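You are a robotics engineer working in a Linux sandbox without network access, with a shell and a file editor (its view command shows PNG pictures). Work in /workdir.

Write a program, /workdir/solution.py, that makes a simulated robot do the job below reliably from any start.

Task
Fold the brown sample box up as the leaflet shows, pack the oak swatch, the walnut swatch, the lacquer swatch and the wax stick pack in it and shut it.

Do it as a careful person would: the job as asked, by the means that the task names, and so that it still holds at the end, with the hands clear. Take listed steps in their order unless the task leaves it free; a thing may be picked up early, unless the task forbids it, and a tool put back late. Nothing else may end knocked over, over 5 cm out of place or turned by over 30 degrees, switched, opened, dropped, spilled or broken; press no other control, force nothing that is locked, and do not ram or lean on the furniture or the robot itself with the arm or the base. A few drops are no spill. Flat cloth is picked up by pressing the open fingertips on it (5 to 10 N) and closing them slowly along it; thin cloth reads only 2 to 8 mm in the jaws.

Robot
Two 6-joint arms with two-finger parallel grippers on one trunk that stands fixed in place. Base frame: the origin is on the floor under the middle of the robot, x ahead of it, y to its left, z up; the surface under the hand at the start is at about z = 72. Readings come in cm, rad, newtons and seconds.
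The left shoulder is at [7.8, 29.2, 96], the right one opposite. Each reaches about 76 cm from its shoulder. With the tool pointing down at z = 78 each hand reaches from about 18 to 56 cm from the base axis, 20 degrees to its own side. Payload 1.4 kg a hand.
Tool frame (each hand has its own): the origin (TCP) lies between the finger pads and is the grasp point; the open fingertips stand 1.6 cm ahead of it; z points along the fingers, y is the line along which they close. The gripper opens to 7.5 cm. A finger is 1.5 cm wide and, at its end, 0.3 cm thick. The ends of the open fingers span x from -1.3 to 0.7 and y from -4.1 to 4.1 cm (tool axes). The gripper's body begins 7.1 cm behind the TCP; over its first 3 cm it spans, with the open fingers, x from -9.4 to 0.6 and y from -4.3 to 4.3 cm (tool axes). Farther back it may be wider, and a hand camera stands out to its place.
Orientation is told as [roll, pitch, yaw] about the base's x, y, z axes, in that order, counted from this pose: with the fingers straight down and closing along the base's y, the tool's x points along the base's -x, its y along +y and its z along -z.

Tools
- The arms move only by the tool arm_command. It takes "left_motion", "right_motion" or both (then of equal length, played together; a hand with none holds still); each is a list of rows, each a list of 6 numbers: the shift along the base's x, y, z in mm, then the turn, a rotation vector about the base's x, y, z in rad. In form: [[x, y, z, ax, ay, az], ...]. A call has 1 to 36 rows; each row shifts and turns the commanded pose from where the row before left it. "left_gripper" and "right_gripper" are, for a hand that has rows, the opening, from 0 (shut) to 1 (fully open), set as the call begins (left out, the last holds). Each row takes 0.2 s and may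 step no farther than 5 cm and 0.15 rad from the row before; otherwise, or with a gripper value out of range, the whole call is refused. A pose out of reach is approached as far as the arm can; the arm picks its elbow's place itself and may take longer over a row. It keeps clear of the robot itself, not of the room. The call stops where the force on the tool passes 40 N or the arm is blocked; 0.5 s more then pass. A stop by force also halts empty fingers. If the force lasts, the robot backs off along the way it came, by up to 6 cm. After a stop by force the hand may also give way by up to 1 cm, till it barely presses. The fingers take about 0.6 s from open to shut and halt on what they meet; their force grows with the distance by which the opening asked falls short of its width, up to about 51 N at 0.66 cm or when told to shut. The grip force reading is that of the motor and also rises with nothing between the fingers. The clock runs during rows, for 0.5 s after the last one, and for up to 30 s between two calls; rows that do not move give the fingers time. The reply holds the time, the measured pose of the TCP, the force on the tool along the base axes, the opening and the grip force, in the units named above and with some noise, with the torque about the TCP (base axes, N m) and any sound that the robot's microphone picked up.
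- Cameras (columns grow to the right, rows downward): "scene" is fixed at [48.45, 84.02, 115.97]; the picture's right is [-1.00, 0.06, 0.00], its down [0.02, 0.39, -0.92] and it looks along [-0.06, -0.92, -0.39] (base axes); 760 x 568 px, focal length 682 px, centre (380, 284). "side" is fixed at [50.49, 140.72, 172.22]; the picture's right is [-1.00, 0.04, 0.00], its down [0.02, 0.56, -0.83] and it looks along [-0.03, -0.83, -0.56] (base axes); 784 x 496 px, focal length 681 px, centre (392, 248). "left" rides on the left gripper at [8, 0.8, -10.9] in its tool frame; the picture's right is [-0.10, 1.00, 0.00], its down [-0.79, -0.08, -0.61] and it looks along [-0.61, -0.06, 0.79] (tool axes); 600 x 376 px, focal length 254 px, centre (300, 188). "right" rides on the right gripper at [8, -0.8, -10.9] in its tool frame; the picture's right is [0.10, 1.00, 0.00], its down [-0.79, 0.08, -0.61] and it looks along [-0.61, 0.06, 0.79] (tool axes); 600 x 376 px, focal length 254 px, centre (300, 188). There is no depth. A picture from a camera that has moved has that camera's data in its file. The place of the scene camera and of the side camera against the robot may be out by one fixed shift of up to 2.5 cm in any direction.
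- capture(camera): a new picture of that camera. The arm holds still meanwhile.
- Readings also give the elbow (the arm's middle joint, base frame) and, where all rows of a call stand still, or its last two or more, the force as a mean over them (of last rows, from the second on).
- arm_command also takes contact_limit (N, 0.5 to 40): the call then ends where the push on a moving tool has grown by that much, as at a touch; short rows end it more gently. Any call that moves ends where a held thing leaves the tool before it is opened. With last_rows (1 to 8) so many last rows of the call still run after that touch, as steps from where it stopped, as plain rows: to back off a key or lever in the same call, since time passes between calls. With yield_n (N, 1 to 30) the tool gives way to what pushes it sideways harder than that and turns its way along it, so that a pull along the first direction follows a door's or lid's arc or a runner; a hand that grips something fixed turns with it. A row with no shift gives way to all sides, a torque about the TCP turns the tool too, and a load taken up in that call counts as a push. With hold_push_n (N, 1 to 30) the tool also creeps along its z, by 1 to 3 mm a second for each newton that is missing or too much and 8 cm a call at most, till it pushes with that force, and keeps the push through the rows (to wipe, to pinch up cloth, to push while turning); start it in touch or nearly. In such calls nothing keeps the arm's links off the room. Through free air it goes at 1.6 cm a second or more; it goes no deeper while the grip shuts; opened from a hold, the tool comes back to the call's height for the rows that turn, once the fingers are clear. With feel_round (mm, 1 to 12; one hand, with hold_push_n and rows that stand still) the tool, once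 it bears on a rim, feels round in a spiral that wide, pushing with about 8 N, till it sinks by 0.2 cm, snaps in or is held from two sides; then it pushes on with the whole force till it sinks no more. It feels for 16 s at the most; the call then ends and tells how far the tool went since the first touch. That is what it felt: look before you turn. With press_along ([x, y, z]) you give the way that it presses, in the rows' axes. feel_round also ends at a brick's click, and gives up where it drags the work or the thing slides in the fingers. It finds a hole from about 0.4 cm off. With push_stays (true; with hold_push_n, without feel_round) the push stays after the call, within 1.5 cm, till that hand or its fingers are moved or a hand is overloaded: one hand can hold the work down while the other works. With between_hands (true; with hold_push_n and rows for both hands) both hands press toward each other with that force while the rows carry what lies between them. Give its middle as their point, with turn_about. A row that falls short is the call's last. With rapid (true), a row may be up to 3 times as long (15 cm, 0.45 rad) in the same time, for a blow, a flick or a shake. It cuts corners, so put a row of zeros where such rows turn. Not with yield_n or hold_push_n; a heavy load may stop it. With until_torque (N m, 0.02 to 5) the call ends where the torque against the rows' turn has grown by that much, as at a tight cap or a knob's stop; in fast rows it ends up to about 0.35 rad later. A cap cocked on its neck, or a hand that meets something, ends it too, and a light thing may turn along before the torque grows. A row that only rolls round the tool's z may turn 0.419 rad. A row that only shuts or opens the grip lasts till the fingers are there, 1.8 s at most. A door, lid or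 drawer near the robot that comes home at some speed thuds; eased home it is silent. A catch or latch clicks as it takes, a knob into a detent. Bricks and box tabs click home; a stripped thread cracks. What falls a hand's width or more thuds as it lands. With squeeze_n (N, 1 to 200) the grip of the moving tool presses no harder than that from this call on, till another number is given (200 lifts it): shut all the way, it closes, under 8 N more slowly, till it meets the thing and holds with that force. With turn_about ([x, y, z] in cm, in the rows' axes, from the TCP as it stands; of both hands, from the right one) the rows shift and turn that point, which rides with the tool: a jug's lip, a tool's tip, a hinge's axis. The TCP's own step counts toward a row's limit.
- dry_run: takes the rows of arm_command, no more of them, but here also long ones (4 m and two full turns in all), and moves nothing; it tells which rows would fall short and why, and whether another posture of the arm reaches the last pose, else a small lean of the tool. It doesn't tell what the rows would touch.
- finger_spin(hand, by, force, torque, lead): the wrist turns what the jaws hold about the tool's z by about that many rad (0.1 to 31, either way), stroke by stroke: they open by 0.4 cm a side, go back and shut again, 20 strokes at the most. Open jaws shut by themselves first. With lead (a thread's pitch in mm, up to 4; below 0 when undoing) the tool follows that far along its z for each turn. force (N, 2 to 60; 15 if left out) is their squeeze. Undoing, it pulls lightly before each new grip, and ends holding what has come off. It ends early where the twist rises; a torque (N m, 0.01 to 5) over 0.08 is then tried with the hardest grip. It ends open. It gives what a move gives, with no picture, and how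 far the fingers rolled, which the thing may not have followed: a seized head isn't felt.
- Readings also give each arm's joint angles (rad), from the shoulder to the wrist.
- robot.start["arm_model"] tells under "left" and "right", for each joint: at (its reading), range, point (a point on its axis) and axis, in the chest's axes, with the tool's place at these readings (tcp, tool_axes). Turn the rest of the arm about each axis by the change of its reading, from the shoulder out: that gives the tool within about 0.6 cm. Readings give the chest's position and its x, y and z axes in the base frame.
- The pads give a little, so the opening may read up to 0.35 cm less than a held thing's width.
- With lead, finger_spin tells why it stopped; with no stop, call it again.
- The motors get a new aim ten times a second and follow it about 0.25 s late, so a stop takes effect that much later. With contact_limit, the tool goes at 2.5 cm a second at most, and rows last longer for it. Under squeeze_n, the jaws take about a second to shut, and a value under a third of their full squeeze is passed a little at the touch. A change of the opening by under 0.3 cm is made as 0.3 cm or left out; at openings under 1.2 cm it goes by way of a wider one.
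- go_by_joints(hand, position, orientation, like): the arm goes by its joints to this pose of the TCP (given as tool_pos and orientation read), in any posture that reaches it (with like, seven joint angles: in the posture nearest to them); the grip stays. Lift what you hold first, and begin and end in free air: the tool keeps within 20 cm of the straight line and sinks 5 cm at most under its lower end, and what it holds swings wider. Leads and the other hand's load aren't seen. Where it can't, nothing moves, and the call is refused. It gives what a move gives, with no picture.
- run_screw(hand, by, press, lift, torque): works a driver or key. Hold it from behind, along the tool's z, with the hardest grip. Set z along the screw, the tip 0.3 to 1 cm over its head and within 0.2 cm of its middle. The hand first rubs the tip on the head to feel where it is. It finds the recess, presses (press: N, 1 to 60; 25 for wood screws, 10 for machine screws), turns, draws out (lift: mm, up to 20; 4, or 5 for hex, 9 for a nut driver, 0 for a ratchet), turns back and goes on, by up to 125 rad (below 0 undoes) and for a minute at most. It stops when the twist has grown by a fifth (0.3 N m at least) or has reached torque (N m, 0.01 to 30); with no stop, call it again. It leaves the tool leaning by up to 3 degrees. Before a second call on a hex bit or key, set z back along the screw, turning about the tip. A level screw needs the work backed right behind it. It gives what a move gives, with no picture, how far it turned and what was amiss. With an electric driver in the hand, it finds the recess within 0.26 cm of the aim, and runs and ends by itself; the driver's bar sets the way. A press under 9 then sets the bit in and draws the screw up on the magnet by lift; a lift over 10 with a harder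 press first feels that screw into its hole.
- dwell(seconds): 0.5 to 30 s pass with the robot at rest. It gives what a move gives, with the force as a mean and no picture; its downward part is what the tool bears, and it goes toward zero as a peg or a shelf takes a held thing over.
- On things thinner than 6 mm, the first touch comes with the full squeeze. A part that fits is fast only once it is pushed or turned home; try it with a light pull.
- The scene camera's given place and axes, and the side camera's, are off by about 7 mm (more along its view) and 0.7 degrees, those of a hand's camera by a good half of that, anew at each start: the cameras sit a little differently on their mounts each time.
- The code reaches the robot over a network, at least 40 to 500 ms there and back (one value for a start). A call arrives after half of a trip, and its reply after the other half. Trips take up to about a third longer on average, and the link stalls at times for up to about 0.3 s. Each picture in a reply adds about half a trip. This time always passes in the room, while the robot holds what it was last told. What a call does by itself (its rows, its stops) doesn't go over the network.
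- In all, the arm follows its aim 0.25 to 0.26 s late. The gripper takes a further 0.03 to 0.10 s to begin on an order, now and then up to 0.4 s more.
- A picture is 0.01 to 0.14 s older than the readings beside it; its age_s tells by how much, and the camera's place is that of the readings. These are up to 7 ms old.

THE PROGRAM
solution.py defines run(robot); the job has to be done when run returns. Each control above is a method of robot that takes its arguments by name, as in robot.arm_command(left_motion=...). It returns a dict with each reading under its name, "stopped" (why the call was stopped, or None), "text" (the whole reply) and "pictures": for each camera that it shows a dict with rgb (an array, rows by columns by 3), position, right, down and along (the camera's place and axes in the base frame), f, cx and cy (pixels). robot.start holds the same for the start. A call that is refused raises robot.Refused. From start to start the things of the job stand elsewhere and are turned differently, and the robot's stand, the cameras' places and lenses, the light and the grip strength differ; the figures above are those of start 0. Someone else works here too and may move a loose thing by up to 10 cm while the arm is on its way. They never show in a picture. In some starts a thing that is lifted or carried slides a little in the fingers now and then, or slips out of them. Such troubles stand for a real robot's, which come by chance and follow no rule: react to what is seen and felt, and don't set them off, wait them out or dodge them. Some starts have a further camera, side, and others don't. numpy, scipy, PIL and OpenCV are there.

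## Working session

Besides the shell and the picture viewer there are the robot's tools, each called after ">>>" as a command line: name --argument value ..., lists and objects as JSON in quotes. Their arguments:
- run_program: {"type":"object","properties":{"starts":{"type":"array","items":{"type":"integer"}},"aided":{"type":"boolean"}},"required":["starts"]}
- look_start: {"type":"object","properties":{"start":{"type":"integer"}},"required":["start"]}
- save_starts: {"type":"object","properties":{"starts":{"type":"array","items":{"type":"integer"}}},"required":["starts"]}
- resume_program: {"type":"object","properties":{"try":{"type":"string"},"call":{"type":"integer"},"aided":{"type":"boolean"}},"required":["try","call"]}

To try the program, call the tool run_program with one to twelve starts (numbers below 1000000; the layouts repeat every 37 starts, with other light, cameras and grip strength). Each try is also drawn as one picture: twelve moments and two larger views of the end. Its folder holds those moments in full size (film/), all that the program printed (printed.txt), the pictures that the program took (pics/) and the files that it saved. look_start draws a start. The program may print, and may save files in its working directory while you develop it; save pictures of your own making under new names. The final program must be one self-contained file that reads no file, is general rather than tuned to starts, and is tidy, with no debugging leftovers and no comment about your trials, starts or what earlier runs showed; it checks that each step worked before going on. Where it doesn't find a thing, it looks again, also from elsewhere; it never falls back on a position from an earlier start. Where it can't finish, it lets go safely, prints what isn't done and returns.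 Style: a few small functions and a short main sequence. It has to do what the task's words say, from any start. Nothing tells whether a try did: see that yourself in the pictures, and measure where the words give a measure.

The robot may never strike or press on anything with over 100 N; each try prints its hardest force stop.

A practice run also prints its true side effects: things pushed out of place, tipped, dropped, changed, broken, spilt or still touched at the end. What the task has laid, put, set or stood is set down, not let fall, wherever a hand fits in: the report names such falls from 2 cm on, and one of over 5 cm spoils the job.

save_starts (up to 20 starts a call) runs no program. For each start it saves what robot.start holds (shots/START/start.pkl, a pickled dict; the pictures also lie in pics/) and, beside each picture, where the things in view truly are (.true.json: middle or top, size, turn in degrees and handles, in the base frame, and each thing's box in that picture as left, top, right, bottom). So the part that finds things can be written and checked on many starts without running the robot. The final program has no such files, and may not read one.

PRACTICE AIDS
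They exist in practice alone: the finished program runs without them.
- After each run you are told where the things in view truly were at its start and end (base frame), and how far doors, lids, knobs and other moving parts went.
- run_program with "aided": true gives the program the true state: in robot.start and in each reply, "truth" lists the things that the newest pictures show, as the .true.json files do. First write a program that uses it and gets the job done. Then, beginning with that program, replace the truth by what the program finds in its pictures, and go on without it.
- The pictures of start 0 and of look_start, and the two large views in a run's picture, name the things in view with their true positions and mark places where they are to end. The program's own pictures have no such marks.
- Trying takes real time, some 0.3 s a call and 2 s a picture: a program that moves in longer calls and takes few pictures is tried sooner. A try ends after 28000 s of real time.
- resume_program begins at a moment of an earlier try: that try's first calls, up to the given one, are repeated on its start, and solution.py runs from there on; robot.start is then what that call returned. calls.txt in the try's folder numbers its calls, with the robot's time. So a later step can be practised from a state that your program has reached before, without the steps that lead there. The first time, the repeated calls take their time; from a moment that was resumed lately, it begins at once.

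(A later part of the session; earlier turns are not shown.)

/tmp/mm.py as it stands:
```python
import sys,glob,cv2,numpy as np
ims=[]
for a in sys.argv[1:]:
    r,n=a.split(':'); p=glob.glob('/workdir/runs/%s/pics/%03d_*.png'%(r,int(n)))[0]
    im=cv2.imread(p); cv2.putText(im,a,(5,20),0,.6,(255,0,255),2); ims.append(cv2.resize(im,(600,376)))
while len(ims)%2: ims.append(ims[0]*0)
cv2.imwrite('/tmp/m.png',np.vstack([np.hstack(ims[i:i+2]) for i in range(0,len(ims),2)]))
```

```bash
cd /workdir; ls runs/078_start99/pics | grep png | tail -60 | tr '\n' ' '; cat runs/078_start99/printed.txt; cat src/e_cell.py
```

```text
291_right.png 293_right.png 300_left.png 313_left.png 318_left.png 330_left.png 332_left.png 344_left.png 346_left.png 364_left.png 367_right.png 373_left.png 387_left.png 391_right.png 398_left.png 429_right.png 449_left.png 452_right.png 462_right.png 464_right.png 478_right.png 480_right.png 499_right.png 501_right.png 510_right.png 512_right.png 526_right.png 528_right.png 545_right.png 547_right.png 559_right.png 561_right.png 575_right.png 577_right.png 595_right.png 597_right.png 601_left.png 608_right.png 630_right.png 633_left.png 636_left.png 643_left.png 653_left.png 655_left.png 664_left.png 673_left.png 676_left.png 683_left.png 693_right.png 695_right.png 708_left.png 709_right.png 712_left.png 713_right.png 714_scene.png 717_right.png 719_right.png 722_left.png 730_right.png 753_right.png The box is folded, packed and shut.
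# ---- The robot; poses are (fingertip, tool axes) in the box frame, whose z is 0 on the table ----

def stacked(path):
    return np.array([pose[0] for pose in path]), np.array([pose[1] for pose in path])


def between(start, goal, step, turn):
    """Evenly spaced poses that lead from one pose to another."""
    shift, spin = goal[0] - start[0], rotvec(goal[1] @ start[1].T)
    count = int(max(1, np.ceil(np.linalg.norm(shift) / step), np.ceil(np.linalg.norm(spin) / turn)))
    return [(start[0] + share * shift, rot(share * spin) @ start[1]) for share in np.arange(1, count + 1) / count]


class Hand:
    def __init__(self, cell, name):
        self.cell, self.name, self.side = cell, name, 1 if name == "left" else -1
        self.arm = Kinematics(cell.reply, name)
        self.offset, self.twist, self.lead = np.zeros(3), np.eye(3), np.zeros(3)
        self.command, self.opening = self.read(), self.width
        tip, axes = self.command
        self.mount = camera_mount([cell.reply["pictures"][name]], (tip - TIP * axes[:, 2], axes))

    def reading(self, key):
        return np.array(self.cell.reply[f"{self.name}_{key}"])

    @property
    def width(self):
        return float(self.reading("gripper_width"))

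    @property
    def force(self):
        return self.reading("contact_force") @ self.cell.turn

    @property
    def loaded(self):
        """Whether the fingers are shut on something as wide as an item."""
        return self.opening == 0 and self.width > 3.3

    def read(self):
        axes = Rotation.from_euler("xyz", self.reading("orientation")).as_matrix() @ DOWN
        return self.reading("tool_pos") + TIP * axes[:, 2], axes

    def to_box(self, pose):
        return (pose[0] + self.offset - self.cell.origin) @ self.cell.turn, self.cell.turn.T @ self.twist @ pose[1]

    def to_base(self, pose):
        return pose[0] @ self.cell.turn.T + self.cell.origin - self.offset, self.twist.T @ self.cell.turn @ pose[1]

    @property
    def pose(self):
        return self.to_box(self.read())

    @property
    def aim(self):
        tip, axes = self.to_box(self.command)
        return tip - self.lead, axes

    def finger(self, toward):
        """Where the inner edge of the fingertip on that side is."""
        tip, axes = self.pose
        return tip + axes[:, 1] * np.sign(axes[:, 1] @ toward) * self.width / 2

    def toward_shoulder(self, spot):
        return unit(((self.arm.points[0] - self.cell.origin) @ self.cell.turn - spot) * vec(1, 1, 0))

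    def obstructed(self, tips, axes, width):
        """At which of these poses (base frame) the hand meets something that stands on the table."""
        points = tips[:, None] + hand_points(width) @ axes.transpose(0, 2, 1) + self.offset
        return self.cell.table.meets(points).any(1) & (tips[:, 2] + self.offset[2] > TABLE - 0.5)

    def follows(self, path, width=7.5):
        """How many of these poses, from the first on, the arm can take with a little to spare."""
        tips, axes = self.to_base(stacked(path))
        count = int(np.cumprod(self.arm.spare(tips, axes, width + 0.6) > self.cell.margin).sum())
        return count and int(np.cumprod(~self.obstructed(tips[:count], axes[:count], width)).sum())

    def reaches(self, path, width=7.5):
        return self.follows(path, width) == len(path)

    def room(self, path, width):
        """The room that the arm takes along these poses."""
        return np.concatenate([self.arm.shape(*self.to_base(pose), width) for pose in path])

    def pushing(self, pose, force, lever=(0, 0, 0)):
        turn = self.cell.turn
        return self.to_box(self.arm.pushing(*self.to_base(pose), turn @ force, turn @ vec(*lever)))

    def rows(self, path, width, step, turn):
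        """For each pose, the rows that lead to it."""
        legs, wanted, (tip, axes) = [], self.command, self.command
        for pose in path:
            legs.append([])
            for wanted in between(wanted, self.to_base((pose[0] + self.lead, pose[1])), step, turn):
                for new_tip, new_axes in between((tip, axes), self.arm.nearest(*wanted, width), 4.7, 0.149):
                    legs[-1].append(np.r_[10 * (new_tip - tip - TIP * (new_axes - axes)[:, 2]), rotvec(new_axes @ axes.T)])
                    tip, axes = new_tip, new_axes
        return legs

    def follow(self, rows):
        tip, axes = self.command
        for row in rows:
            turned = rot(row[3:]) @ axes
            tip, axes = tip + row[:3] / 10 + TIP * (turned[:, 2] - axes[:, 2]), turned
        self.command = tip, axes

    def move(self, path, width=None, **options):
        self.cell.move({self: path}, {} if width is None else {self: width}, **options)

    def trim(self, within=0.15, most=1.5, weights=1):
        """Bring the hand to where it is aimed, by leading the soft joints."""
        pose = self.aim
        for _ in range(4):
            miss = (pose[0] - self.pose[0]) * weights
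            if np.linalg.norm(miss) < within:
                break
            self.lead = np.clip(self.lead + miss, -most, most)
            self.move([pose])
        note("  trim", self.cell.robot.n, self.lead, (pose[0] - self.pose[0]), np.degrees(rotvec(pose[1] @ self.pose[1].T)).round(1))  # dev

    def lowest(self, pose):
        return pose[0][2] + (hand_points(round(self.width, 1)) @ pose[1][2]).min()

    def touch(self, pose, height=0.0):
        """Lower the fingertips lightly onto the table, or onto something this high, and correct the hand's height by it."""
        for depth in (0.1, 0.55, 1.0, 1.45):
            before = self.lowest(self.pose)
            self.move([(pose[0] + (height - depth - self.lowest(pose)) * Z, pose[1])], step=0.7, settle=1)
            if self.force[2] > 16 or depth > 0.1 and before - self.lowest(self.pose) < 0.17:
                break
        note("  felt", self.cell.robot.n, depth, self.lowest(self.pose) - height, self.force)  # dev
        self.offset = self.offset - np.clip(self.lowest(self.pose) - height + 0.08, -1.2, 1.2) * Z

    def ease(self, most=15):
        """Raise the poses to come if the hand presses down harder than this."""
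        self.offset = self.offset - max(self.force[2] - most, 0) / 25 * Z

    def arc(self, start, goal, rise):
        """Poses (base frame) that lead evenly in the joints from one pose to another, rising on the way."""
        low, high = self.arm.limits.T
        corners = [np.clip(self.arm.inverse(tip + lift * Z, axes), low + 0.06 * (lift > 0), high - 0.06 * (lift > 0))
                   for (tip, axes), lift in ((start, 0), (start, rise), (goal, rise), (goal, 0))]
        return [self.arm.forward(joints)[:2] for a, b in zip(corners, corners[1:])
                for joints in np.linspace(a, b, int(np.ceil(np.abs(b - a).max() / 0.1 - 0.01)) + 1)[1:]] + [goal]

    def hazards(self, path, width, card, other, load):
        """At how many of these poses (base frame) the arm comes too near to anything."""
        tips, axes = stacked(path)
        count = self.obstructed(tips, axes, width).sum() + (trunk_gap(tips, axes, width) < 0).sum()
        for pose in path:
            tip, own = self.to_box(pose)
            count += hand_meets((tip + own[:, 2], own), width, card, 1.0) or tip[2] < 3
            count += gap(self.arm.shape(*pose, width), other) < 2.5
            count += load and ((np.linalg.norm((card - tip)[:, :2], axis=1) < 4.5) & (card[:, 2] > tip[2] - 1.8)).any()
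        return count

    def way_to(self, pose, width, load=False):
        """The cost and the poses (base frame) of the safest way through free air to a pose."""
        other = self.cell.other(self)
        card, other = card_points(self.cell.angles), other.arm.shape(*other.read(), round(other.width, 1))
        paths = [self.arc(self.command, self.to_base(pose), rise) for rise in (0, 4, 9, 15, 22)]
        return min(((100 * self.hazards(path, round(width, 1), card, other, load) + len(path), path) for path in paths),
                   key=lambda way: way[0])

    def travel(self, pose, width=None, load=False, tries=3):
        """Go through free air to a pose."""
        if self.arm.spare(*self.to_base(pose), self.width if width is None else width) < -0.06:
            raise Failed(f"the {self.name} hand cannot reach {np.round(pose[0])}")
        path = self.way_to(pose, max(self.width, width or 0), load)[1]
        note("  hazards", self.name, self.way_to(pose, max(self.width, width or 0), load)[0] // 100) if HAZ and self.way_to(pose, max(self.width, width or 0), load)[0] > 99 else 0  # dev
        self.lead = np.zeros(3)
        try:
            self.move([self.to_box(pose) for pose in path], width,
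                      step=2.5 if load else 4.5, turn=0.1 if load else 0.145, carrying=load)
        except FellShort:
            if tries == 1:
                raise
            if "would meet" in self.cell.reply["text"]:
                with suppress(FellShort):
                    self.move([(self.aim[0] + vec(3, 2 * self.side, 2) @ self.cell.turn, self.aim[1])], carrying=load)
            self.travel(pose, width, load, tries - 1)
        tip, axes = self.read()
        if np.linalg.norm(tip - self.command[0]) > 1.2 or np.linalg.norm(rotvec(axes @ self.command[1].T)) > 0.021:
            note("resync", self.name, tip - self.command[0])  # dev
            self.command = tip, axes

    def relax(self):
        """Stay in place, without any push."""
        self.lead = np.zeros(3)
        self.move([self.pose], settle=1)

    def withdraw(self, path, **options):
        """Follow poses that lead away from the work; where the arm falls short, go on farther from the trunk."""
        for shift in (0, 1.5, 3, 4.5):
            with suppress(FellShort):
                return self.move([(tip + shift * X @ self.cell.turn, axes) for tip, axes in path[-1 if shift else 0:]], **options)

    def back_off(self, distance):
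        """Draw the fingers back along themselves, without any push."""
        tip, axes = self.pose
        with suppress(Failed):
            self.withdraw([(tip, axes), (tip - distance * axes[:, 2], axes)])

    @property
    def parking(self):
        return self.to_box((vec(23, 40 * self.side, 99), DOWN))

    def park(self):
        if np.linalg.norm(self.aim[0] - self.parking[0]) > 3:
            self.travel(self.parking)

    def view(self):
        """A picture of the hand's camera, placed in the box frame."""
        view = View(self.cell.robot.capture(camera=self.name)["pictures"][self.name], self)
        tip, axes = self.pose
        view.eye, view.axes, view.reading = tip + axes @ (self.mount[0] - TIP * Z), axes @ self.mount[1], self.read()
        return view

    def seen_pose(self, view):
        axes = view.axes @ self.mount[1].T
        return view.eye - axes @ (self.mount[0] - TIP * Z), axes

    def errors(self, view):
        """The offset and the twist of the arm's readings, from a view that was fitted to the box."""
        tip, axes = self.seen_pose(view)
        return self.cell.in_base(tip) - view.reading[0], self.cell.turn @ axes @ view.reading[1].T

    def fitted_view(self, slid):
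        """The hand's pose, its view fitted to the box, the hinges' angles, and how many edge points of each panel were found."""
        cell, view = self.cell, self.view()
        doubts = {**{name: 3 for name in HINGES if abs(cell.angles[name]) > 8 and name not in cell.locked}, **cell.doubts}
        fit = fit_close(view, cell.angles, self.pose[0], slid, doubts)
        fit[0].dev = (dict(cell.angles), view.eye, view.axes), slid, dict(cell.doubts), cell.robot.n, self.pose[0]  # dev
        return self.pose, *fit

    def look(self, slid=0.0, **doubts):
        """Measure where the hand is against the box, which may have slid this far (cm), and how its hinges stand.

        A poor view is taken again from higher up. Returns the view.
        """
        cell, pose = self.cell, self.aim
        cell.doubt(**doubts)
        fits, higher = [self.fitted_view(slid)], (pose[0] + 3.5 * (Z - pose[1][:, 2]), pose[1])
        if fitted_share(fits[0][-1]) < 0.65 and not self.loaded and self.reaches([higher], self.width):
            note("  second look", fitted_share(fits[0][-1]))  # dev
            self.move([higher])
            fits.append(self.fitted_view(slid))
            self.move([pose])
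        (tip, axes), view, angles, counts = max(fits, key=lambda fit: fitted_share(fit[-1]))
        if fitted_share(counts) < (0.3 if cell.just_surveyed else 0.55):
            looked(self, view, fitted_share(counts))  # dev
            raise Lost("the box is not where it should be")
        cell.angles, cell.just_surveyed = angles, False
        cell.doubts = {name: doubt for name, doubt in cell.doubts.items() if not borne_out(counts, name)}
        (seen, seen_axes), blame = self.seen_pose(view), slid ** 2 / (slid ** 2 + 0.3 ** 2)
        anchor = cell.in_base(tip)
        cell.turn = cell.turn @ rot(-rotvec(seen_axes @ axes.T)[2] * Z)
        cell.origin = anchor - cell.turn @ (tip + blame * (seen - tip) * vec(1, 1, 0))
        self.offset, self.twist = self.errors(view)
        drift = 0.1 * (cell.left.offset + cell.right.offset) * vec(1, 1, 0)
        cell.origin, cell.left.offset, cell.right.offset = cell.origin - drift, cell.left.offset - drift, cell.right.offset - drift
        looked(self, view, fitted_share(counts))  # dev
        return view


class Cell:
    def __init__(self, robot):
        self.robot, self.reply = robot, robot.start
        self.origin, self.turn = vec(40, 0, TABLE), np.eye(3)
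        self.angles, self.margin, self.clicks, self.stalls = dict.fromkeys(HINGES, 0.0), 0.04, 0, 0
        self.table, self.items, self.packed, self.just_surveyed = Table(), {}, {}, False
        self.stations, self.doubts, self.locked, self.tried = list(STATIONS), {}, {}, Counter()
        self.left, self.right = Hand(self, "left"), Hand(self, "right")

    @property
    def yaw(self):
        return np.degrees(np.arctan2(self.turn[1, 0], self.turn[0, 0]))

    def hear(self, reply):
        self.reply = reply
        self.clicks += reply["text"].count("click")

    def wait(self, seconds):
        self.hear(self.robot.dwell(seconds=seconds))

    def doubt(self, **doubts):
        """Note by how many degrees these hinges may be off, until a picture shows them."""
        self.doubts.update({name: max(doubt, self.doubts.get(name, 0))
                            for name, doubt in doubts.items() if name not in self.locked})

    def in_base(self, points):
        return points @ self.turn.T + self.origin

    def supported(self, spot, margin):
        """Whether the table reaches this far round a spot of the box frame."""
        return self.table.free[self.table.cells(self.in_base(spot))] >= margin

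    def room_round(self, points):
        """How far these points of the box frame stay from all else on the table."""
        return self.table.room[self.table.cells(self.in_base(points))].min()

    def item(self, name):
        """Where an item lies on the table, in the box frame."""
        spot, yaw = self.items[name]
        return (spot - self.origin) @ self.turn, yaw - self.yaw

    def note_item(self, name, place):
        """Note where an item lies on the table (box frame), or with None that it does not."""
        self.items.pop(name, None)
        if place:
            self.items[name] = self.in_base(place[0] * vec(1, 1, 0)), place[1] + self.yaw
        self.table.lay_out([spot for spot, _ in self.items.values()])

    def other(self, hand):
        return self.left if hand is self.right else self.right

    def park(self):
        """Take both hands out of the way, first the one that has the clearer way."""
        for hand in sorted((self.left, self.right), key=lambda hand: hand.way_to(hand.parking, hand.width)[0]):
            hand.park()

    @contextmanager
    def supposing(self, **changes):
        """Plan for a while with another place of the box, or another margin to the joints' limits."""
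        kept = {name: getattr(self, name) for name in changes}
        vars(self).update(changes)
        try:
            yield
        finally:
            vars(self).update(kept)

    @contextmanager
    def stretching(self, bend):
        """Let the elbows straighten up to this bend for a while."""
        self.left.arm.least_bend = self.right.arm.least_bend = bend
        try:
            yield
        finally:
            self.left.arm.least_bend = self.right.arm.least_bend = Kinematics.least_bend

    def play(self, rows, count, options):
        """Run the hands' rows. Returns None, or else the row at which they stopped and why."""
        for start in range(0, count, 36):
            part = {hand: (own + [np.zeros(6)] * count)[start:min(start + 36, count)] for hand, own in rows.items()}
            still = {hand: hand.read() for hand in (self.left, self.right) if hand not in part}
            try:
                self.hear(self.robot.arm_command(**{hand.name + "_motion": [row.tolist() for row in own]
                                                    for hand, own in part.items()}, **options))
            except self.robot.Refused as reason:
                raise Failed(f"a move was refused: {reason}") from reason
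            why = self.reply["stopped"]
            for hand in (self.left, self.right):
                hand.follow(part.get(hand, ()))
                if why or hand.name + " hand out of reach" in self.reply["text"]:
                    hand.command = still.get(hand) or hand.read()
            if why or "out of reach" in self.reply["text"]:
                row = re.search(r"row (\d+)", why or "")
                return start + (int(row[1]) if row else count), why or "a pose was out of reach"

    def move(self, paths, widths, step=2.5, turn=0.12, settle=0, carrying=False, **options):
        """Move the hands through their poses; the widths are in cm. Unless carrying, card may leave the fingers."""
        for hand, width in widths.items():
            hand.opening, options[hand.name + "_gripper"] = width, min(max(width / 7.5, 0), 1)
        idle = {hand: [hand.aim] for hand in (self.left, self.right) if hand not in paths}
        for _ in range(5):
            legs = {hand: hand.rows(path, round(max(hand.width, widths.get(hand, 0)), 1), step, turn)
                    for hand, path in paths.items()}
            rows = {hand: sum(own, []) for hand, own in legs.items()}
            stop = self.play(rows, max(map(len, rows.values())) + settle, options)
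            if not stop:
                return
            if carrying or "left the tool" not in stop[1]:
                break
            paths = {**idle, **{hand: path[min(np.searchsorted(np.cumsum([*map(len, legs[hand])]), stop[0]), len(path) - 1):]
                                for hand, path in paths.items()}}
        why = stop[1]
        raise (Slipped if "left the tool" in why else FellShort if re.search("out of reach|blocked", why) else Failed)(why)
```

```bash
cd /workdir; python3 - <<'E'
from PIL import Image, ImageDraw
import glob
names=['676_left','683_left','693_right','695_right','713_right','714_scene','717_right','719_right','722_left']
W,H=600,376
im=Image.new('RGB',(W*3,H*3))
for k,n in enumerate(names):
    a=Image.open(f'runs/078_start99/pics/{n}.png').convert('RGB').resize((W,H))
    ImageDraw.Draw(a).text((5,5),n,fill=(255,0,0))
    im.paste(a,(k%3*W,k//3*H))
im.save('/tmp/m.png')
E
```

```text
(no output)
```

View /tmp/m.png

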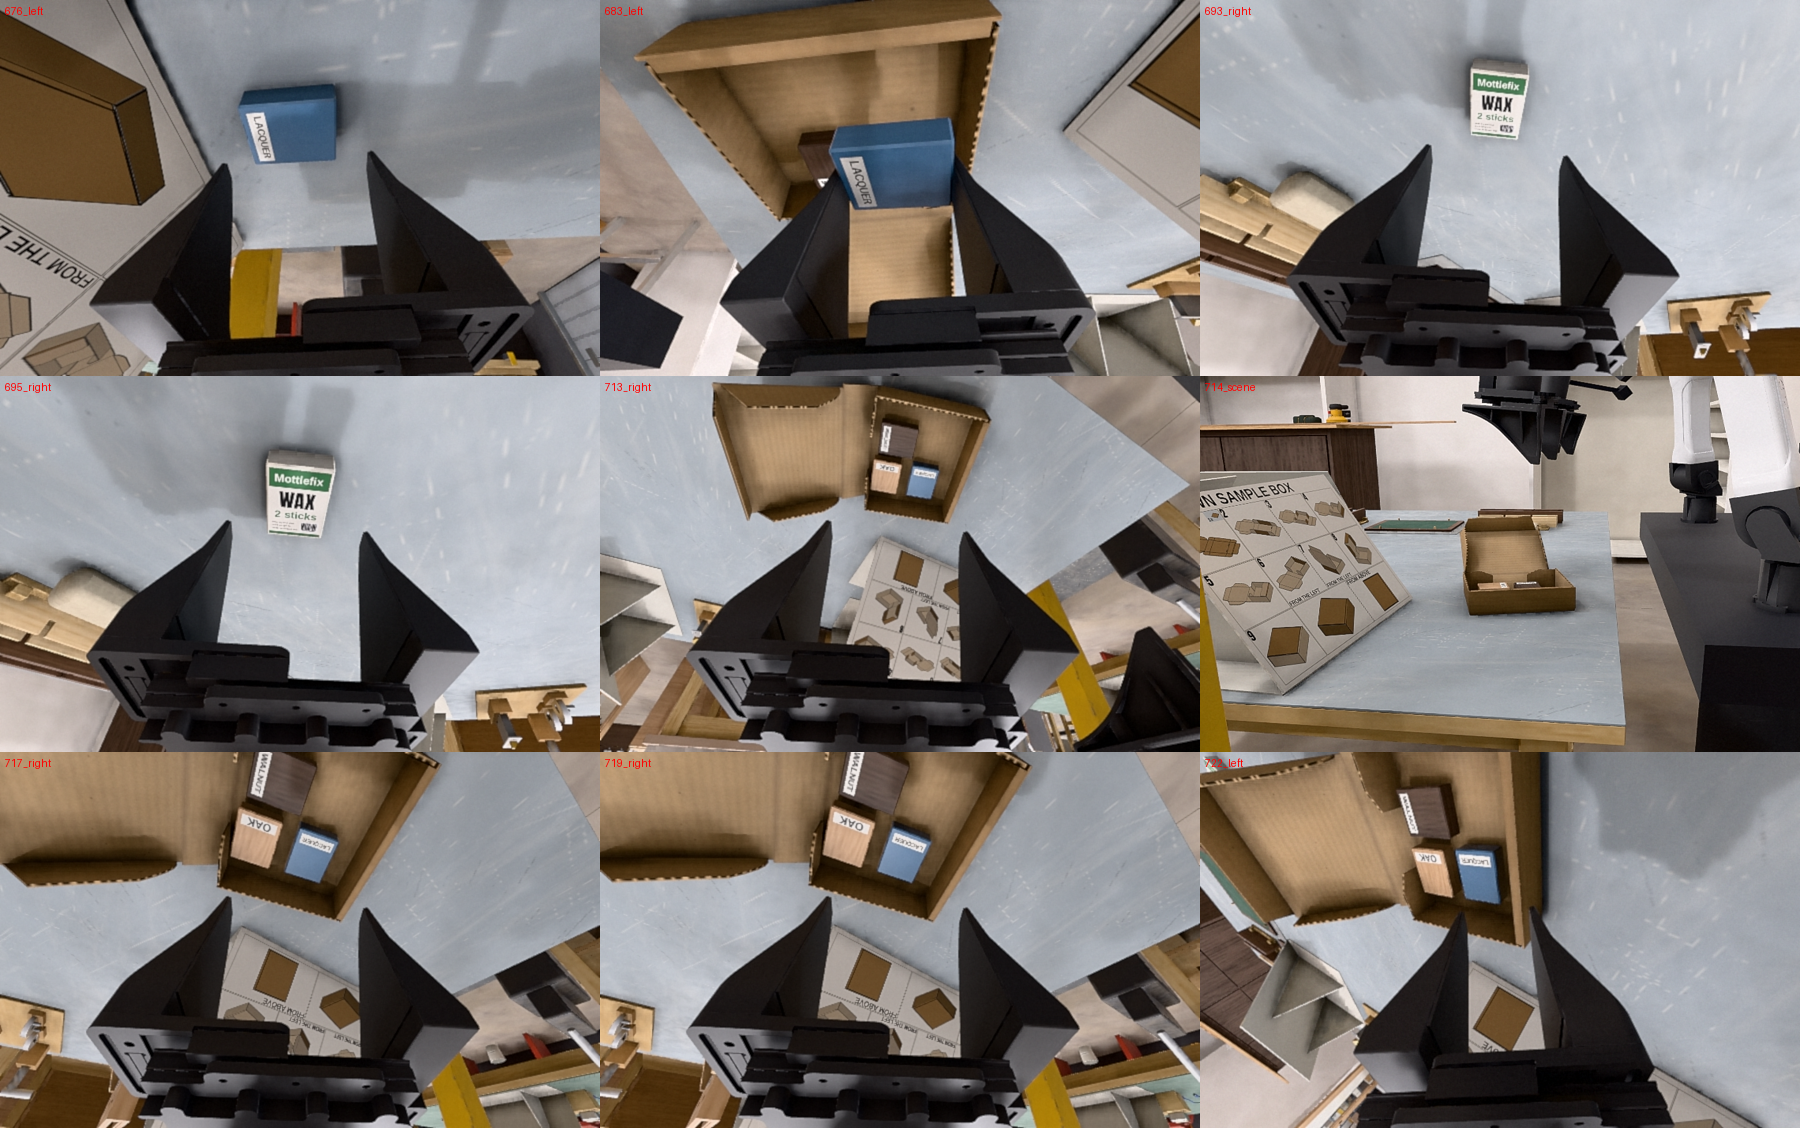

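```bash
cd /workdir; cat src/c_view.py | sed -n 1,110p; ls dev; cat runs/078_start99/pics/717_right.json
```

```text
# ---- Pictures ----

class View:
    """One picture with its camera; eye and axes are in whatever frame the caller sets."""

    def __init__(self, picture, hand=None):
        self.rgb, self.hand = np.asarray(picture["rgb"]), hand
        self.eye = vec(*picture["position"])
        u, _, v = np.linalg.svd(np.array([picture["right"], picture["down"], picture["along"]]).T)
        self.axes = u @ v
        self.f, self.centre = picture["f"], vec(picture["cx"], picture["cy"])
        colour = self.rgb.astype(np.float32)
        self.brown = cv2.GaussianBlur(colour[..., 0] - colour[..., 2], (0, 0), 0.6)
        red = cv2.GaussianBlur(np.log(colour[..., 0] + 15), (0, 0), 0.6)
        self.flutes = cv2.GaussianBlur(cv2.morphologyEx(red, cv2.MORPH_BLACKHAT, np.ones((7, 7))), (0, 0), 1.0)
        self.level = max(float(np.percentile(self.brown, 97)), 25.0)
        bright = colour.max(2)
        dark = (bright < 0.42 * np.percentile(bright, 90)) & (self.brown < 0.22 * self.level)
        thick = cv2.morphologyEx(dark.astype(np.uint8), cv2.MORPH_OPEN, np.ones((9, 9)))
        self.masked = cv2.dilate(thick, np.ones((9, 9)))

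    @cached_property
    def tints(self):
        """Each pixel's warmth, greenness and brightness (as logarithms) against the table, the coolest large surface."""
        red, green, blue = np.log(cv2.GaussianBlur(self.rgb.astype(np.float32), (0, 0), 0.8) + 8).transpose(2, 0, 1)
        tints = np.array([red - blue, green - (red + blue) / 2, (red + green + blue) / 3])
        lit = tints[2] > np.percentile(tints[2], 90) - 0.8
        counts = gaussian_filter1d(np.histogram(tints[0][lit], 200, (-1, 1))[0].astype(float), 1.5)
        first = np.argmax(counts > 0.2 * counts.max())
        table = lit & (np.abs(tints[0] + 1 - (first + np.argmax(counts[first:first + 8]) + 0.5) / 100) < 0.03)
        return tints - np.median(tints[:, table], 1)[:, None, None]

    @cached_property
    def shares(self):
        """How well each pixel fits the colour of the table, of the card and of each item."""
        warmth, green, shade = self.tints
        lit = ramp(shade, -1.25, -0.95)
        return {"table": ramp(np.abs(warmth), 0.08, 0.045) * lit, "card": ramp(warmth, 0.28, 0.42) * lit,
                "oak swatch": ramp(warmth, 0.15, 0.35) * ramp(shade, -0.55, -0.3),
                "walnut swatch": ramp(warmth, 0.08, 0.2) * ramp(shade, -0.3, -0.55) * ramp(shade, -1.7, -1.35),
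                "lacquer swatch": ramp(warmth, -0.1, -0.25),
                "wax stick pack": np.maximum(ramp(warmth, 0.02, 0.06) * ramp(warmth, 0.3, 0.2), ramp(green, 0.04, 0.1))
                * ramp(shade, -0.9, -0.6)}

    @cached_property
    def card_or_table(self):
        return (self.shares["card"] - self.shares["table"]).astype(np.float32)

    @cached_property
    def contrasts(self):
        return np.ascontiguousarray(self.tints.transpose(1, 2, 0) * vec(2.5, 1, 1), np.float32)

    def flat(self, image, points):
        """The image's values at these points; 0 where they are out of view."""
        return sample(image, self.pixels(points), 1) * ((points - self.eye) @ self.axes[:, 2] > 2)

    def pixels(self, points):
        local = (points - self.eye) @ self.axes
        return local[..., :2] / np.maximum(local[..., 2:], 0.5) * self.f + self.centre

    def rays(self, pixels):
        flat = (np.asarray(pixels, float) - self.centre) / self.f
        return np.concatenate([flat, np.ones_like(flat[..., :1])], -1) @ self.axes.T

    def shift(self, step, about):
        turn = rot(step[3:])
        self.eye, self.axes = about + turn @ (self.eye - about) + step[:3], turn @ self.axes

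    def enter(self, origin, turn):
        """Change to the frame that has this origin and these axes in the present one."""
        self.eye, self.axes = (self.eye - origin) @ turn, turn.T @ self.axes
        return self


def sample(image, pixels, order=1, outside=0.0):
    return map_coordinates(image, [pixels[..., 1] - 0.5, pixels[..., 0] - 0.5], order=order, cval=outside)


def probe(image, pixels):
    """All channels of the image at very many pixels."""
    places = (pixels.reshape(len(pixels), -1, 2) - 0.5).astype(np.float32)
    return cv2.remap(image, places, None, cv2.INTER_LINEAR).reshape(*pixels.shape[:-1], -1)


def edge_profiles(view, angles, radius):
    """How strongly brown ends at each offset across each edge that the model predicts."""
    panel, points, along, across, fluted = visible_edges(angles, view.eye)
    at = view.pixels(points)
    tangent = unit(view.pixels(points + 0.05 * along) - at)
    normal = np.c_[tangent[:, 1], -tangent[:, 0]]
    normal *= np.sign(((view.pixels(points + 0.05 * across) - at) * normal).sum(1))[:, None]
    keep = (sample(view.masked, at, 0, 1) == 0) & ((points - view.eye) @ view.axes[:, 2] > 2)
    panel, points, at, normal, tangent, fluted = (each[keep] for each in (panel, points, at, normal, tangent, fluted))
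    offsets = np.arange(-radius - 1, radius + 1.01, 0.5)
    line = at[:, None] + offsets[None, :, None] * normal[:, None]
    values = sum(sample(view.brown, line + k * tangent[:, None]) for k in (-1.5, 0, 1.5)) / 3
    drop = (values[:, :-4] - values[:, 4:]) / view.level
    drop[fluted] = 0.8 * np.max([sample(view.flutes, line[fluted, 2:-2] + k * tangent[fluted, None])
                                 for k in (-4, -2, 0, 2, 4)], 0) - 0.08
    drop *= sample(view.masked, line[:, 2:-2], 0, 1) == 0
    return panel, points, at, normal, offsets[2:-2], np.clip(drop, 0, None)


def match_edges(view, angles, radius):
    panel, points, at, normal, offsets, drop = edge_profiles(view, angles, radius)
    score = np.minimum(drop, 0.3 + 0.3 * drop) * (1 - 0.5 * (offsets / (radius + 0.5)) ** 2)
    best = score.argmax(1)
    near = np.abs(offsets[None] - offsets[best][:, None]) <= 1.0
    weights = near * drop ** 2 + 1e-9 * near
    return panel, points, at, normal, (weights * offsets).sum(1) / weights.sum(1), drop[np.arange(len(best)), best] > 0.1
brief
calls
cands.py
common.py
cp
dbg.py
dry
e1.py
e10.py
e11.py
e2.py
e3.py
e4.py
e5.py
e6.py
e7.py
e8.py
e9.py
ed.py
evl.py
evl2.py
evl3.py
fake.py
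fake_old.py
far.py
feas.py
first.py
flexdata.py
flexfit.py
go
hooks.py
kin.py
lac.py
laccmp.py
lag.py
last
lib0.py
lib1.py
lib2.py
log
looks.py
map.py
map2.py
map3.py
map4.py
maps.py
mk
mk2
mktables.py
mm.py
mont.py
moved.py
near.py
oor.py
outl.py
part
pin.py
pinch2.py
pinch3.py
pinch4.py
pinches
pix.py
sights.py
spare.py
strip
surv.py
surv2.py
surv3.py
tables.pkl
tl.py
top.py
top2.py
x1.py
x10.py
x11.py
x12.py
x13.py
x14.py
x15.py
x16.py
x17.py
x18.py
x19.py
x2.py
x20.py
x21.py
x3.py
x4.py
x5.py
x6.py
x7.py
x8.py
x9.py
{"position": [31.16, -16.13, 100.5], "right": [-0.5594, 0.8288, 0.0002], "down": [0.5986, 0.4037, 0.6919], "along": [0.5733, 0.3873, -0.722], "f": 254.2, "cx": 300.0, "cy": 188.0, "age_s": 0.018}
```

```bash
cd /workdir; cat dev/mm.py; grep -l "find_packed" dev/*.py | head; cat dev/x19.py | head -60
```

```text
import sys,glob,cv2,os,pickle,numpy as np
def picmap(r):
    d='/workdir/runs/'+r; H=pickle.load(open(d+'/hist.pkl','rb')); ns=[h[0] for h in H if h[1]=='capture']
    ps=sorted((p for p in glob.glob(d+'/pics/*.png') if not os.path.basename(p).startswith('000')),key=lambda p:int(os.path.basename(p).split('_')[0]))
    return dict(zip(ns,ps))
if __name__=='__main__':
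    ims=[]
    for a in sys.argv[1:]:
        r,n=a.split(':'); im=cv2.imread(picmap(r)[int(n)]); cv2.putText(im,a,(5,20),0,.6,(255,0,255),2); ims.append(cv2.resize(im,(600,376)))
    while len(ims)%2: ims.append(ims[0]*0)
    cv2.imwrite('/tmp/m.png',np.vstack([np.hstack(ims[i:i+2]) for i in range(0,len(ims),2)]))
def job(robot):
    real_run(robot)
```

```bash
cd /workdir; cat dev/hooks.py | head -120; ls runs/077_start95 runs/078_start99; cat dev/lac.py | head -50; cat src/g_lid.py
```

```text
import pickle, os, time
LOG = open('log.txt', 'w')
TRUTH = {}
SHORT = {'right side':'sideR','left side':'sideL','right front ear':'fearR','left front ear':'fearL','right back ear':'bearR','left back ear':'bearL',
         'front wall':'front','wall top':'top','inner wall':'inner','back wall':'back','lid':'lid','lid flap':'tuck','right lid wing':'wingR','left lid wing':'wingL'}
def fmt(x):
    if isinstance(x,(np.ndarray,float)): return str(np.round(x,2).tolist()).replace(' ','')
    return x
def note(*a):
    print(*map(fmt,a),file=LOG,flush=True)
class Spy:
    """wraps the robot: counts calls, keeps truth, logs odd text"""
    def __init__(s,robot): s.r=robot; s.start=robot.start; s.Refused=robot.Refused; s.n=0; s.take(robot.start); s.hist=[]
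    def take(s,r):
        for l in r['text'].split('\n'):
            if l.strip() and not l.startswith(('t:','left_','right_','chest','taken','left joints','right joints','stopped in','stops so')): note('TXT',s.n,l[:260])
        for t in r.get('truth',[]):
            n=t['name'].replace('brown sample box ',''); TRUTH[SHORT.get(n,n.replace('brown sample ',''))]=dict(t,call=s.n)
        return r
    def __getattr__(s,name):
        f=getattr(s.r,name)
        def call(**kw):
            if CELLS: CPS[s.n]=snapshot(CELLS[-1],{})
            r=f(**kw); s.n+=1; s.take(r)
            if r.get('stopped'): note('STOP',s.n,r['stopped'])
            s.hist.append((s.n,name,kw,{k:v for k,v in r.items() if k not in('pictures','truth')}))
            return r
        return call
def true_angles(fresh=None):
    a={k:t['now'] for k,t in TRUTH.items() if k in NAMES and (fresh is None or t['call']>=fresh)}
    if 'inner' in a: a['inner']+=TRUTH['top']['now'] if 'top' in TRUTH else 0
    return a
def angs(d): return ' '.join('%s=%.0f'%(k,v) for k,v in d.items() if abs(v)>1.5 and (k[:4]!='bear' or len(d)<3))
def box_error(cell):
    b=TRUTH.get('box')
    if not b: return ''
    t=TRUTH.get('inside')
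    c=vec(*b['centre'])
    return 'boxerr %s %.1f%s'%(fmt(((c-cell.origin)@cell.turn)[:2].round(1)),wrap(b['yaw']-np.degrees(np.arctan2(cell.turn[1,0],cell.turn[0,0]))),' tilt %s'%b['tilt'] if b.get('tilt') else '')
LOOKS=[]
HAZ=True
def looked(hand,view,counts):
    c=hand.cell; ta=true_angles(); before,slid,unsure,n,tip=view.dev
    note('look',n,hand.name[0],float(counts),'off',hand.offset.round(1),np.degrees(rotvec(hand.twist)).round(1),box_error(c),*['%s %.0f/%s'%(k,c.angles[k],'%.0f'%ta[k] if k in ta else '?') for k in unsure])
    LOOKS.append(dict(n=n,hand=hand.name,rgb=view.rgb,f=view.f,centre=view.centre,eye=view.eye,axes=view.axes,before=before,tip=tip,slid=slid,unsure=unsure,angles=dict(c.angles),truth=ta))
CHEAT=True
def cheat(cell,unsure):
    if CHEAT: cell.angles.update(true_angles(cell.robot.n))
WATCH=('back','lid','tuck','front','inner','top')
def where(hand,tag='',*names):
    c=hand.cell; ta=true_angles(c.robot.n)
    note(' ',tag,c.robot.n,hand.name[0],'tip',hand.pose[0].round(1),'w',hand.width,'g',round(float(hand.reading('grasp_force'))),'F',hand.force.round().astype(int),angs({k:v for k,v in ta.items() if not names or k in names}),box_error(c))
def truebox(cell):
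    b=TRUTH['box']; cell.origin=vec(*b['centre'][:2],72); cell.turn=turn_z(b['yaw'])
CELLS=[]; CPS={}
_init=Cell.__init__
def _cell_init(self,robot): _init(self,robot); CELLS.append(self)
Cell.__init__=_cell_init
def snapshot(cell,extra):
    return pickle.dumps(dict(cell={k:v for k,v in vars(cell).items() if k not in HANDS+('robot','reply','table')},hands={h:{k:(vars(v) if k=='arm' else v) for k,v in vars(getattr(cell,h)).items() if k!='cell'} for h in HANDS},
               reply={k:v for k,v in cell.reply.items() if k not in('pictures','truth','text','arm_model')},truth=dict(TRUTH),n=cell.robot.n,extra=extra))
def checkpoint(cell,tag,**extra):
    open('cp_%s.pkl'%tag,'wb').write(snapshot(cell,extra)); note('CHECKPOINT',tag,'call',cell.robot.n)
def restore(robot,blob):
    import base64,zlib
    st=pickle.loads(zlib.decompress(base64.b64decode(blob))); cell=Cell.__new__(Cell); cell.margin=.04; cell.stalls=0; cell.stations=[]; cell.clicks=0; cell.doubts={}; cell.locked={}; cell.tried=Counter(); cell.table,cell.items,cell.packed,cell.just_surveyed=Table(),{},{},False; vars(cell).update(st['cell']); TRUTH.update(st['truth'])
    cell.robot=robot; cell.reply=st['reply']; robot.n=st['n']
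    for h in HANDS:
        hand=Hand.__new__(Hand); vars(hand).update(st['hands'][h]); arm=Kinematics.__new__(Kinematics); vars(arm).update(hand.arm); hand.arm=arm; hand.cell=cell; hand.side=1 if h=='left' else -1; setattr(cell,h,hand)
    cell.extra=st['extra']; CELLS.append(cell)
    if 'table' in st: cell.table.free,cell.table.clear=(t.astype(float) for t in st['table']); cell.table.fixed=np.clip(6*(1.5-cell.table.clear),0,28); cell.note_item(None,None)
    return cell
real_run=run
def print(*a,file=None,**k):
    import builtins
    builtins.print(*a,file=file,**k)
    if file is None and a and str(a[0]).startswith(("Stopped","The box is")): note("FINISHED" if "Stopped" not in a[0] else "GAVE UP",*a)
def run(robot):
    import traceback
    robot=Spy(robot)
    try: job(robot)
    except Exception: note(traceback.format_exc()[-900:])
    note('END',angs(true_angles()))
    if CELLS: CPS[robot.n]=snapshot(CELLS[-1],{}); CPS['table']=[t.astype('f2') for t in (CELLS[-1].table.free,CELLS[-1].table.clear)]
    pickle.dump(CPS,open('cps.pkl','wb')); pickle.dump(LOOKS,open('looks.pkl','wb')); pickle.dump(robot.hist,open('hist.pkl','wb'))
def truth_item(cell,name):
    t,b=TRUTH.get(name),TRUTH.get('box')
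    return '' if not t or not b else '%s %.0f'%(fmt(((vec(*t['centre'])-b['centre'])@turn_z(b['yaw'])).round(1)),wrap(t['yaw']-b['yaw'],180))
runs/077_start95:
calls.txt
cps.pkl
film
film.png
hist.pkl
log.txt
looks.pkl
pics
printed.txt
solution.py

runs/078_start99:
calls.txt
film
film.png
pics
printed.txt
solution.py
# lac.py out.pkl name runs... : replay sights of one item
import sys,time
_b=sys.argv[1:]; sys.argv=['x']
exec(open('/workdir/dev/sights.py').read().split("if __name__=='__main__':\n    ims")[0])
res={}
for run in _b[2:]:
    for r,n in allsights(run):
        L=open('/workdir/runs/%s/log.txt'%r).read()
        if not re.search(r'sight %d %s'%(n,_b[1]),L): continue
        try: cell,hand,v,name=sight(r,n)
        except Exception as e: continue
        spot,yaw=cell.item(name); f=fit_item(v,name,spot,hidden_parts(v,cell.angles),yaw)
        res[r,n]=(f,crop(v,name,[None,f[:2]],spot))
pickle.dump(res,open(_b[0],'wb')); print(len(res),np.percentile([x[0][2] for x in res.values()],[0,5,10,25,50]).round(2))
# ---- The lid ----

RAISING = ((0, 0), (12, 3), (28, 6), (44, 8), (60, 9), (76, 10))


def raising_route(angles, name, along, tilt, side, last_tilt):
    """A wing, held lightly by its faces so that it can pivot there, draws the lid and the back wall up."""
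    flap = Flap(angles, name)
    route = [(approach(flap, along, tilt, side)[0], 3, np.zeros(3))]
    for back, lid in RAISING:
        tip = Flap({**angles, "back": back, "lid": lid}, name).at(flap.now, 0.55 * flap.length, along)
        axes = flap.axes(flap.now, tilt + (last_tilt - tilt) * back / RAISING[-1][0], side)
        route.append(((tip, axes), 0, 1.5 * Flap(angles, "back").way(back + 90) * (back > 0)))
    return route


def plan_raise(cell):
    for (tilt, last_tilt), name, hand, along, side in product(
            ((15, -35), (0, -35), (-15, -42), (30, -35), (-30, -50)),
            ("wingR", "wingL"), (cell.right, cell.left), (1.5, -0.5), (1, -1)):
        route = raising_route(cell.angles, name, along, tilt, side, last_tilt)
        if can_follow(hand, route) and not any(hand_meets(pose, 3, card_points({**cell.angles, "back": back, "lid": lid}, [name]))
                                               for (pose, _, _), (back, lid) in zip(route[1:], RAISING)):
            hold = hold_beside(cell.other(hand), [(0, -1), (-4, -1), (4, -1)], hand.room([pose for pose, _, _ in route], 3))
            if hold:
                return hand, name, (along, tilt, side, last_tilt), hold


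def raise_lid(cell):
    """Crease the back wall, so that the fingers fit behind the lid."""
    if cell.angles["back"] + cell.angles["lid"] > 24:
        return
    hand, name, how, hold = arrange(cell, [partial(plan_raise, cell)], "lid")
    note("--- raise", hand.name, name, *how, *hold)  # dev
    hold_down(cell.other(hand), hold)
    take_flap(hand, name, *how[:3], squeeze=16)
    route = raising_route(cell.angles, name, *how)
    follow(hand, route[2:], step=1.2, turn=0.07)
    cell.wait(30)
    where(hand, "held", "back", "lid", name)  # dev
    hand.move([route[-2][0], route[-3][0]], step=1.2, turn=0.07, settle=1)
    cell.angles.update(back=35, lid=1)
    hand.move([hand.aim], 3, settle=1)
    hand.back_off(5.5)
    hand.park()
    cell.other(hand).back_off(7)
    inspect(cell, 10, "back", "lid", name)
    if cell.angles["back"] + cell.angles["lid"] <= 24:
        raise Failed("the lid does not stay up")


def on_lid(back, lid, axes, radius, push=0):
    """The fingertips at the lid's outside; while it still lies back, the fingers' flank is at its far edge."""
    flap = Flap({**dict.fromkeys(HINGES, 0), "back": back}, "lid")
    tip = flap.at(lid, flap.length, 0, -0.4) + 3 * axes[:, 2] if back + lid < 75 else flap.at(lid, radius, 0, -0.4)
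    return finger_pose(tip + 0.3 * Y, axes, 0.9, -Y), 0.9, (22 / radius + push) * flap.way(lid + 90)


def shutting_route(angles, lean, toward, turn):
    """The hand goes behind the lid and lays it over until the tuck flap is inside the front wall."""
    axes = tool_axes(leaning(heading(toward), lean), heading(turn))
    route = [on_lid(angles["back"] + (88 - angles["back"]) * share, angles["lid"] + (10 - angles["lid"]) * share, axes, 11.5)
             for share in np.linspace(0, 1, 6)]
    route += [on_lid(89, lid, axes, radius, push) for lid, radius, push in (
        (20, 10, 0), (32, 9, 0), (45, 8.3, 0), (57, 8, 0), (66, 8, 2), (74, 8, 5), (82, 8, 8), (88, 8, 11))]
    tip, over = route[0][0][0] + 3 * Y, vec(1, 1, max(13, card_points(angles)[:, 2].max() - 2))
    return [((spot, axes), 0.9, np.zeros(3)) for spot in (over, tip - 7 * axes[:, 2], tip)] + route


def horn_path(axes):
    """The fingers, leaning forward, come down astride the front wall; the back of the inner one is a shoehorn."""
    return [(vec(0, -7.1, 4.0) - back * axes[:, 2], axes) for back in (8, 3.5, 0)]


def plan_shut(cell):
    horns = (tool_axes(leaning(-Y, 28), heading(turn)) for turn in (0, 180))
    horn = next((axes for axes in horns if cell.left.reaches(horn_path(axes), 3.4)), None)
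    for how in product((30, 24), (90, 75), (0, -12, 12)):
        route = shutting_route(cell.angles, *how)
        if horn is not None and can_follow(cell.right, route + [(route[-1][0], 0.9, -18 * Z)]):
            return how, horn


def set_horn(hand, axes):
    """Grip the front wall; the opening tells how deep the fingers are."""
    path = horn_path(axes)
    hand.travel(path[0], 3.4)
    hand.look(0.4, back=6)
    hand.move(path[1:2], step=1.5)
    hand.trim()
    tip = path[2][0]
    for _ in range(3):
        hand.move([(tip, axes)], 3.4, step=1.2, settle=1)
        hand.move([(tip, axes)], 0, squeeze_n=14, settle=6)
        where(hand, "horn", "front")  # dev
        if 1.25 < hand.width < 1.8:
            return
        tip = tip + np.clip((hand.width - 1.5) / 0.47, -0.9, 0.9) * Z
    raise Failed("the fingers do not sit on the front wall")


def lay_lid(hand, holder, how, horn):
    """Lay the lid over; its tuck flap slides down the holder's finger, which then makes way. Returns the pose on the lid."""
    hand.travel(*shutting_route(hand.cell.angles, *how)[0][:2])
    hand.look(0.3, back=6, lid=6)
    route = shutting_route(hand.cell.angles, *how)
    hand.travel(*route[1][:2])
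    hand.move([route[2][0]])
    hand.trim(0.3)
    follow(hand, route[3:-2], step=1.0, settle=1)
    hand.cell.angles.update(back=54, lid=45)
    for width, goal in ((2.4, route[-2]), (3.2, route[-1])):
        holder.move([holder.aim], width, settle=2)
        follow(hand, [goal], step=1.0, settle=1)
        if hand.pose[0][2] < 5.8:
            break
    if hand.pose[0][2] > 6.8:
        raise Failed("the tuck flap does not go in")
    holder.move(horn_path(horn)[1::-1], step=1)
    where(holder, "left off", "back", "lid", "tuck")  # dev
    return route[-1][0]


def press_lid(hand, over, axes):
    """Press the lid home. If it stops short, its tuck flap has landed on something; eased, that springs to the front wall."""
    for last in (False, False, True):
        follow(hand, [((over, axes), 0.9, -18 * Z)], step=0.8, settle=1)
        height = hand.pose[0][2]
        if last or height < 4.85:
            return
        hand.move([(vec(*over[:2], height + 0.7), axes)], step=0.8, settle=1)
        hand.trim(0.2, weights=Z)
        where(hand, "eased", "back", "lid", "tuck")  # dev


def is_shut(cell):
    return cell.angles["back"] + cell.angles["lid"] > 170


def shut_lid(cell):
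    if is_shut(cell):
        return
    how, horn = arrange(cell, [partial(plan_shut, cell)], "lid")
    note("--- shut", *how, horn[:, 2], horn[:, 0])  # dev
    hand, holder = cell.right, cell.left
    hand.park()
    set_horn(holder, horn)
    over, axes = lay_lid(hand, holder, how, horn)
    press_lid(hand, over, axes)
    cell.wait(30)
    where(hand, "held", "back", "lid", "tuck")  # dev
    hand.move([(over, axes), (over - 12 * axes[:, 2], axes)], step=1)
    where(hand, "off", "back", "lid", "tuck")  # dev
    ajar = dict(cell.angles)
    cell.angles.update(back=90, lid=90, tuck=88)
    with suppress(Lost):
        if len(look_inside(cell, hand.look(1, lid=10, back=4))) == len(ITEMS) and is_shut(cell):
            return
    cell.angles = ajar
    raise Failed("the lid did not stay shut")
```

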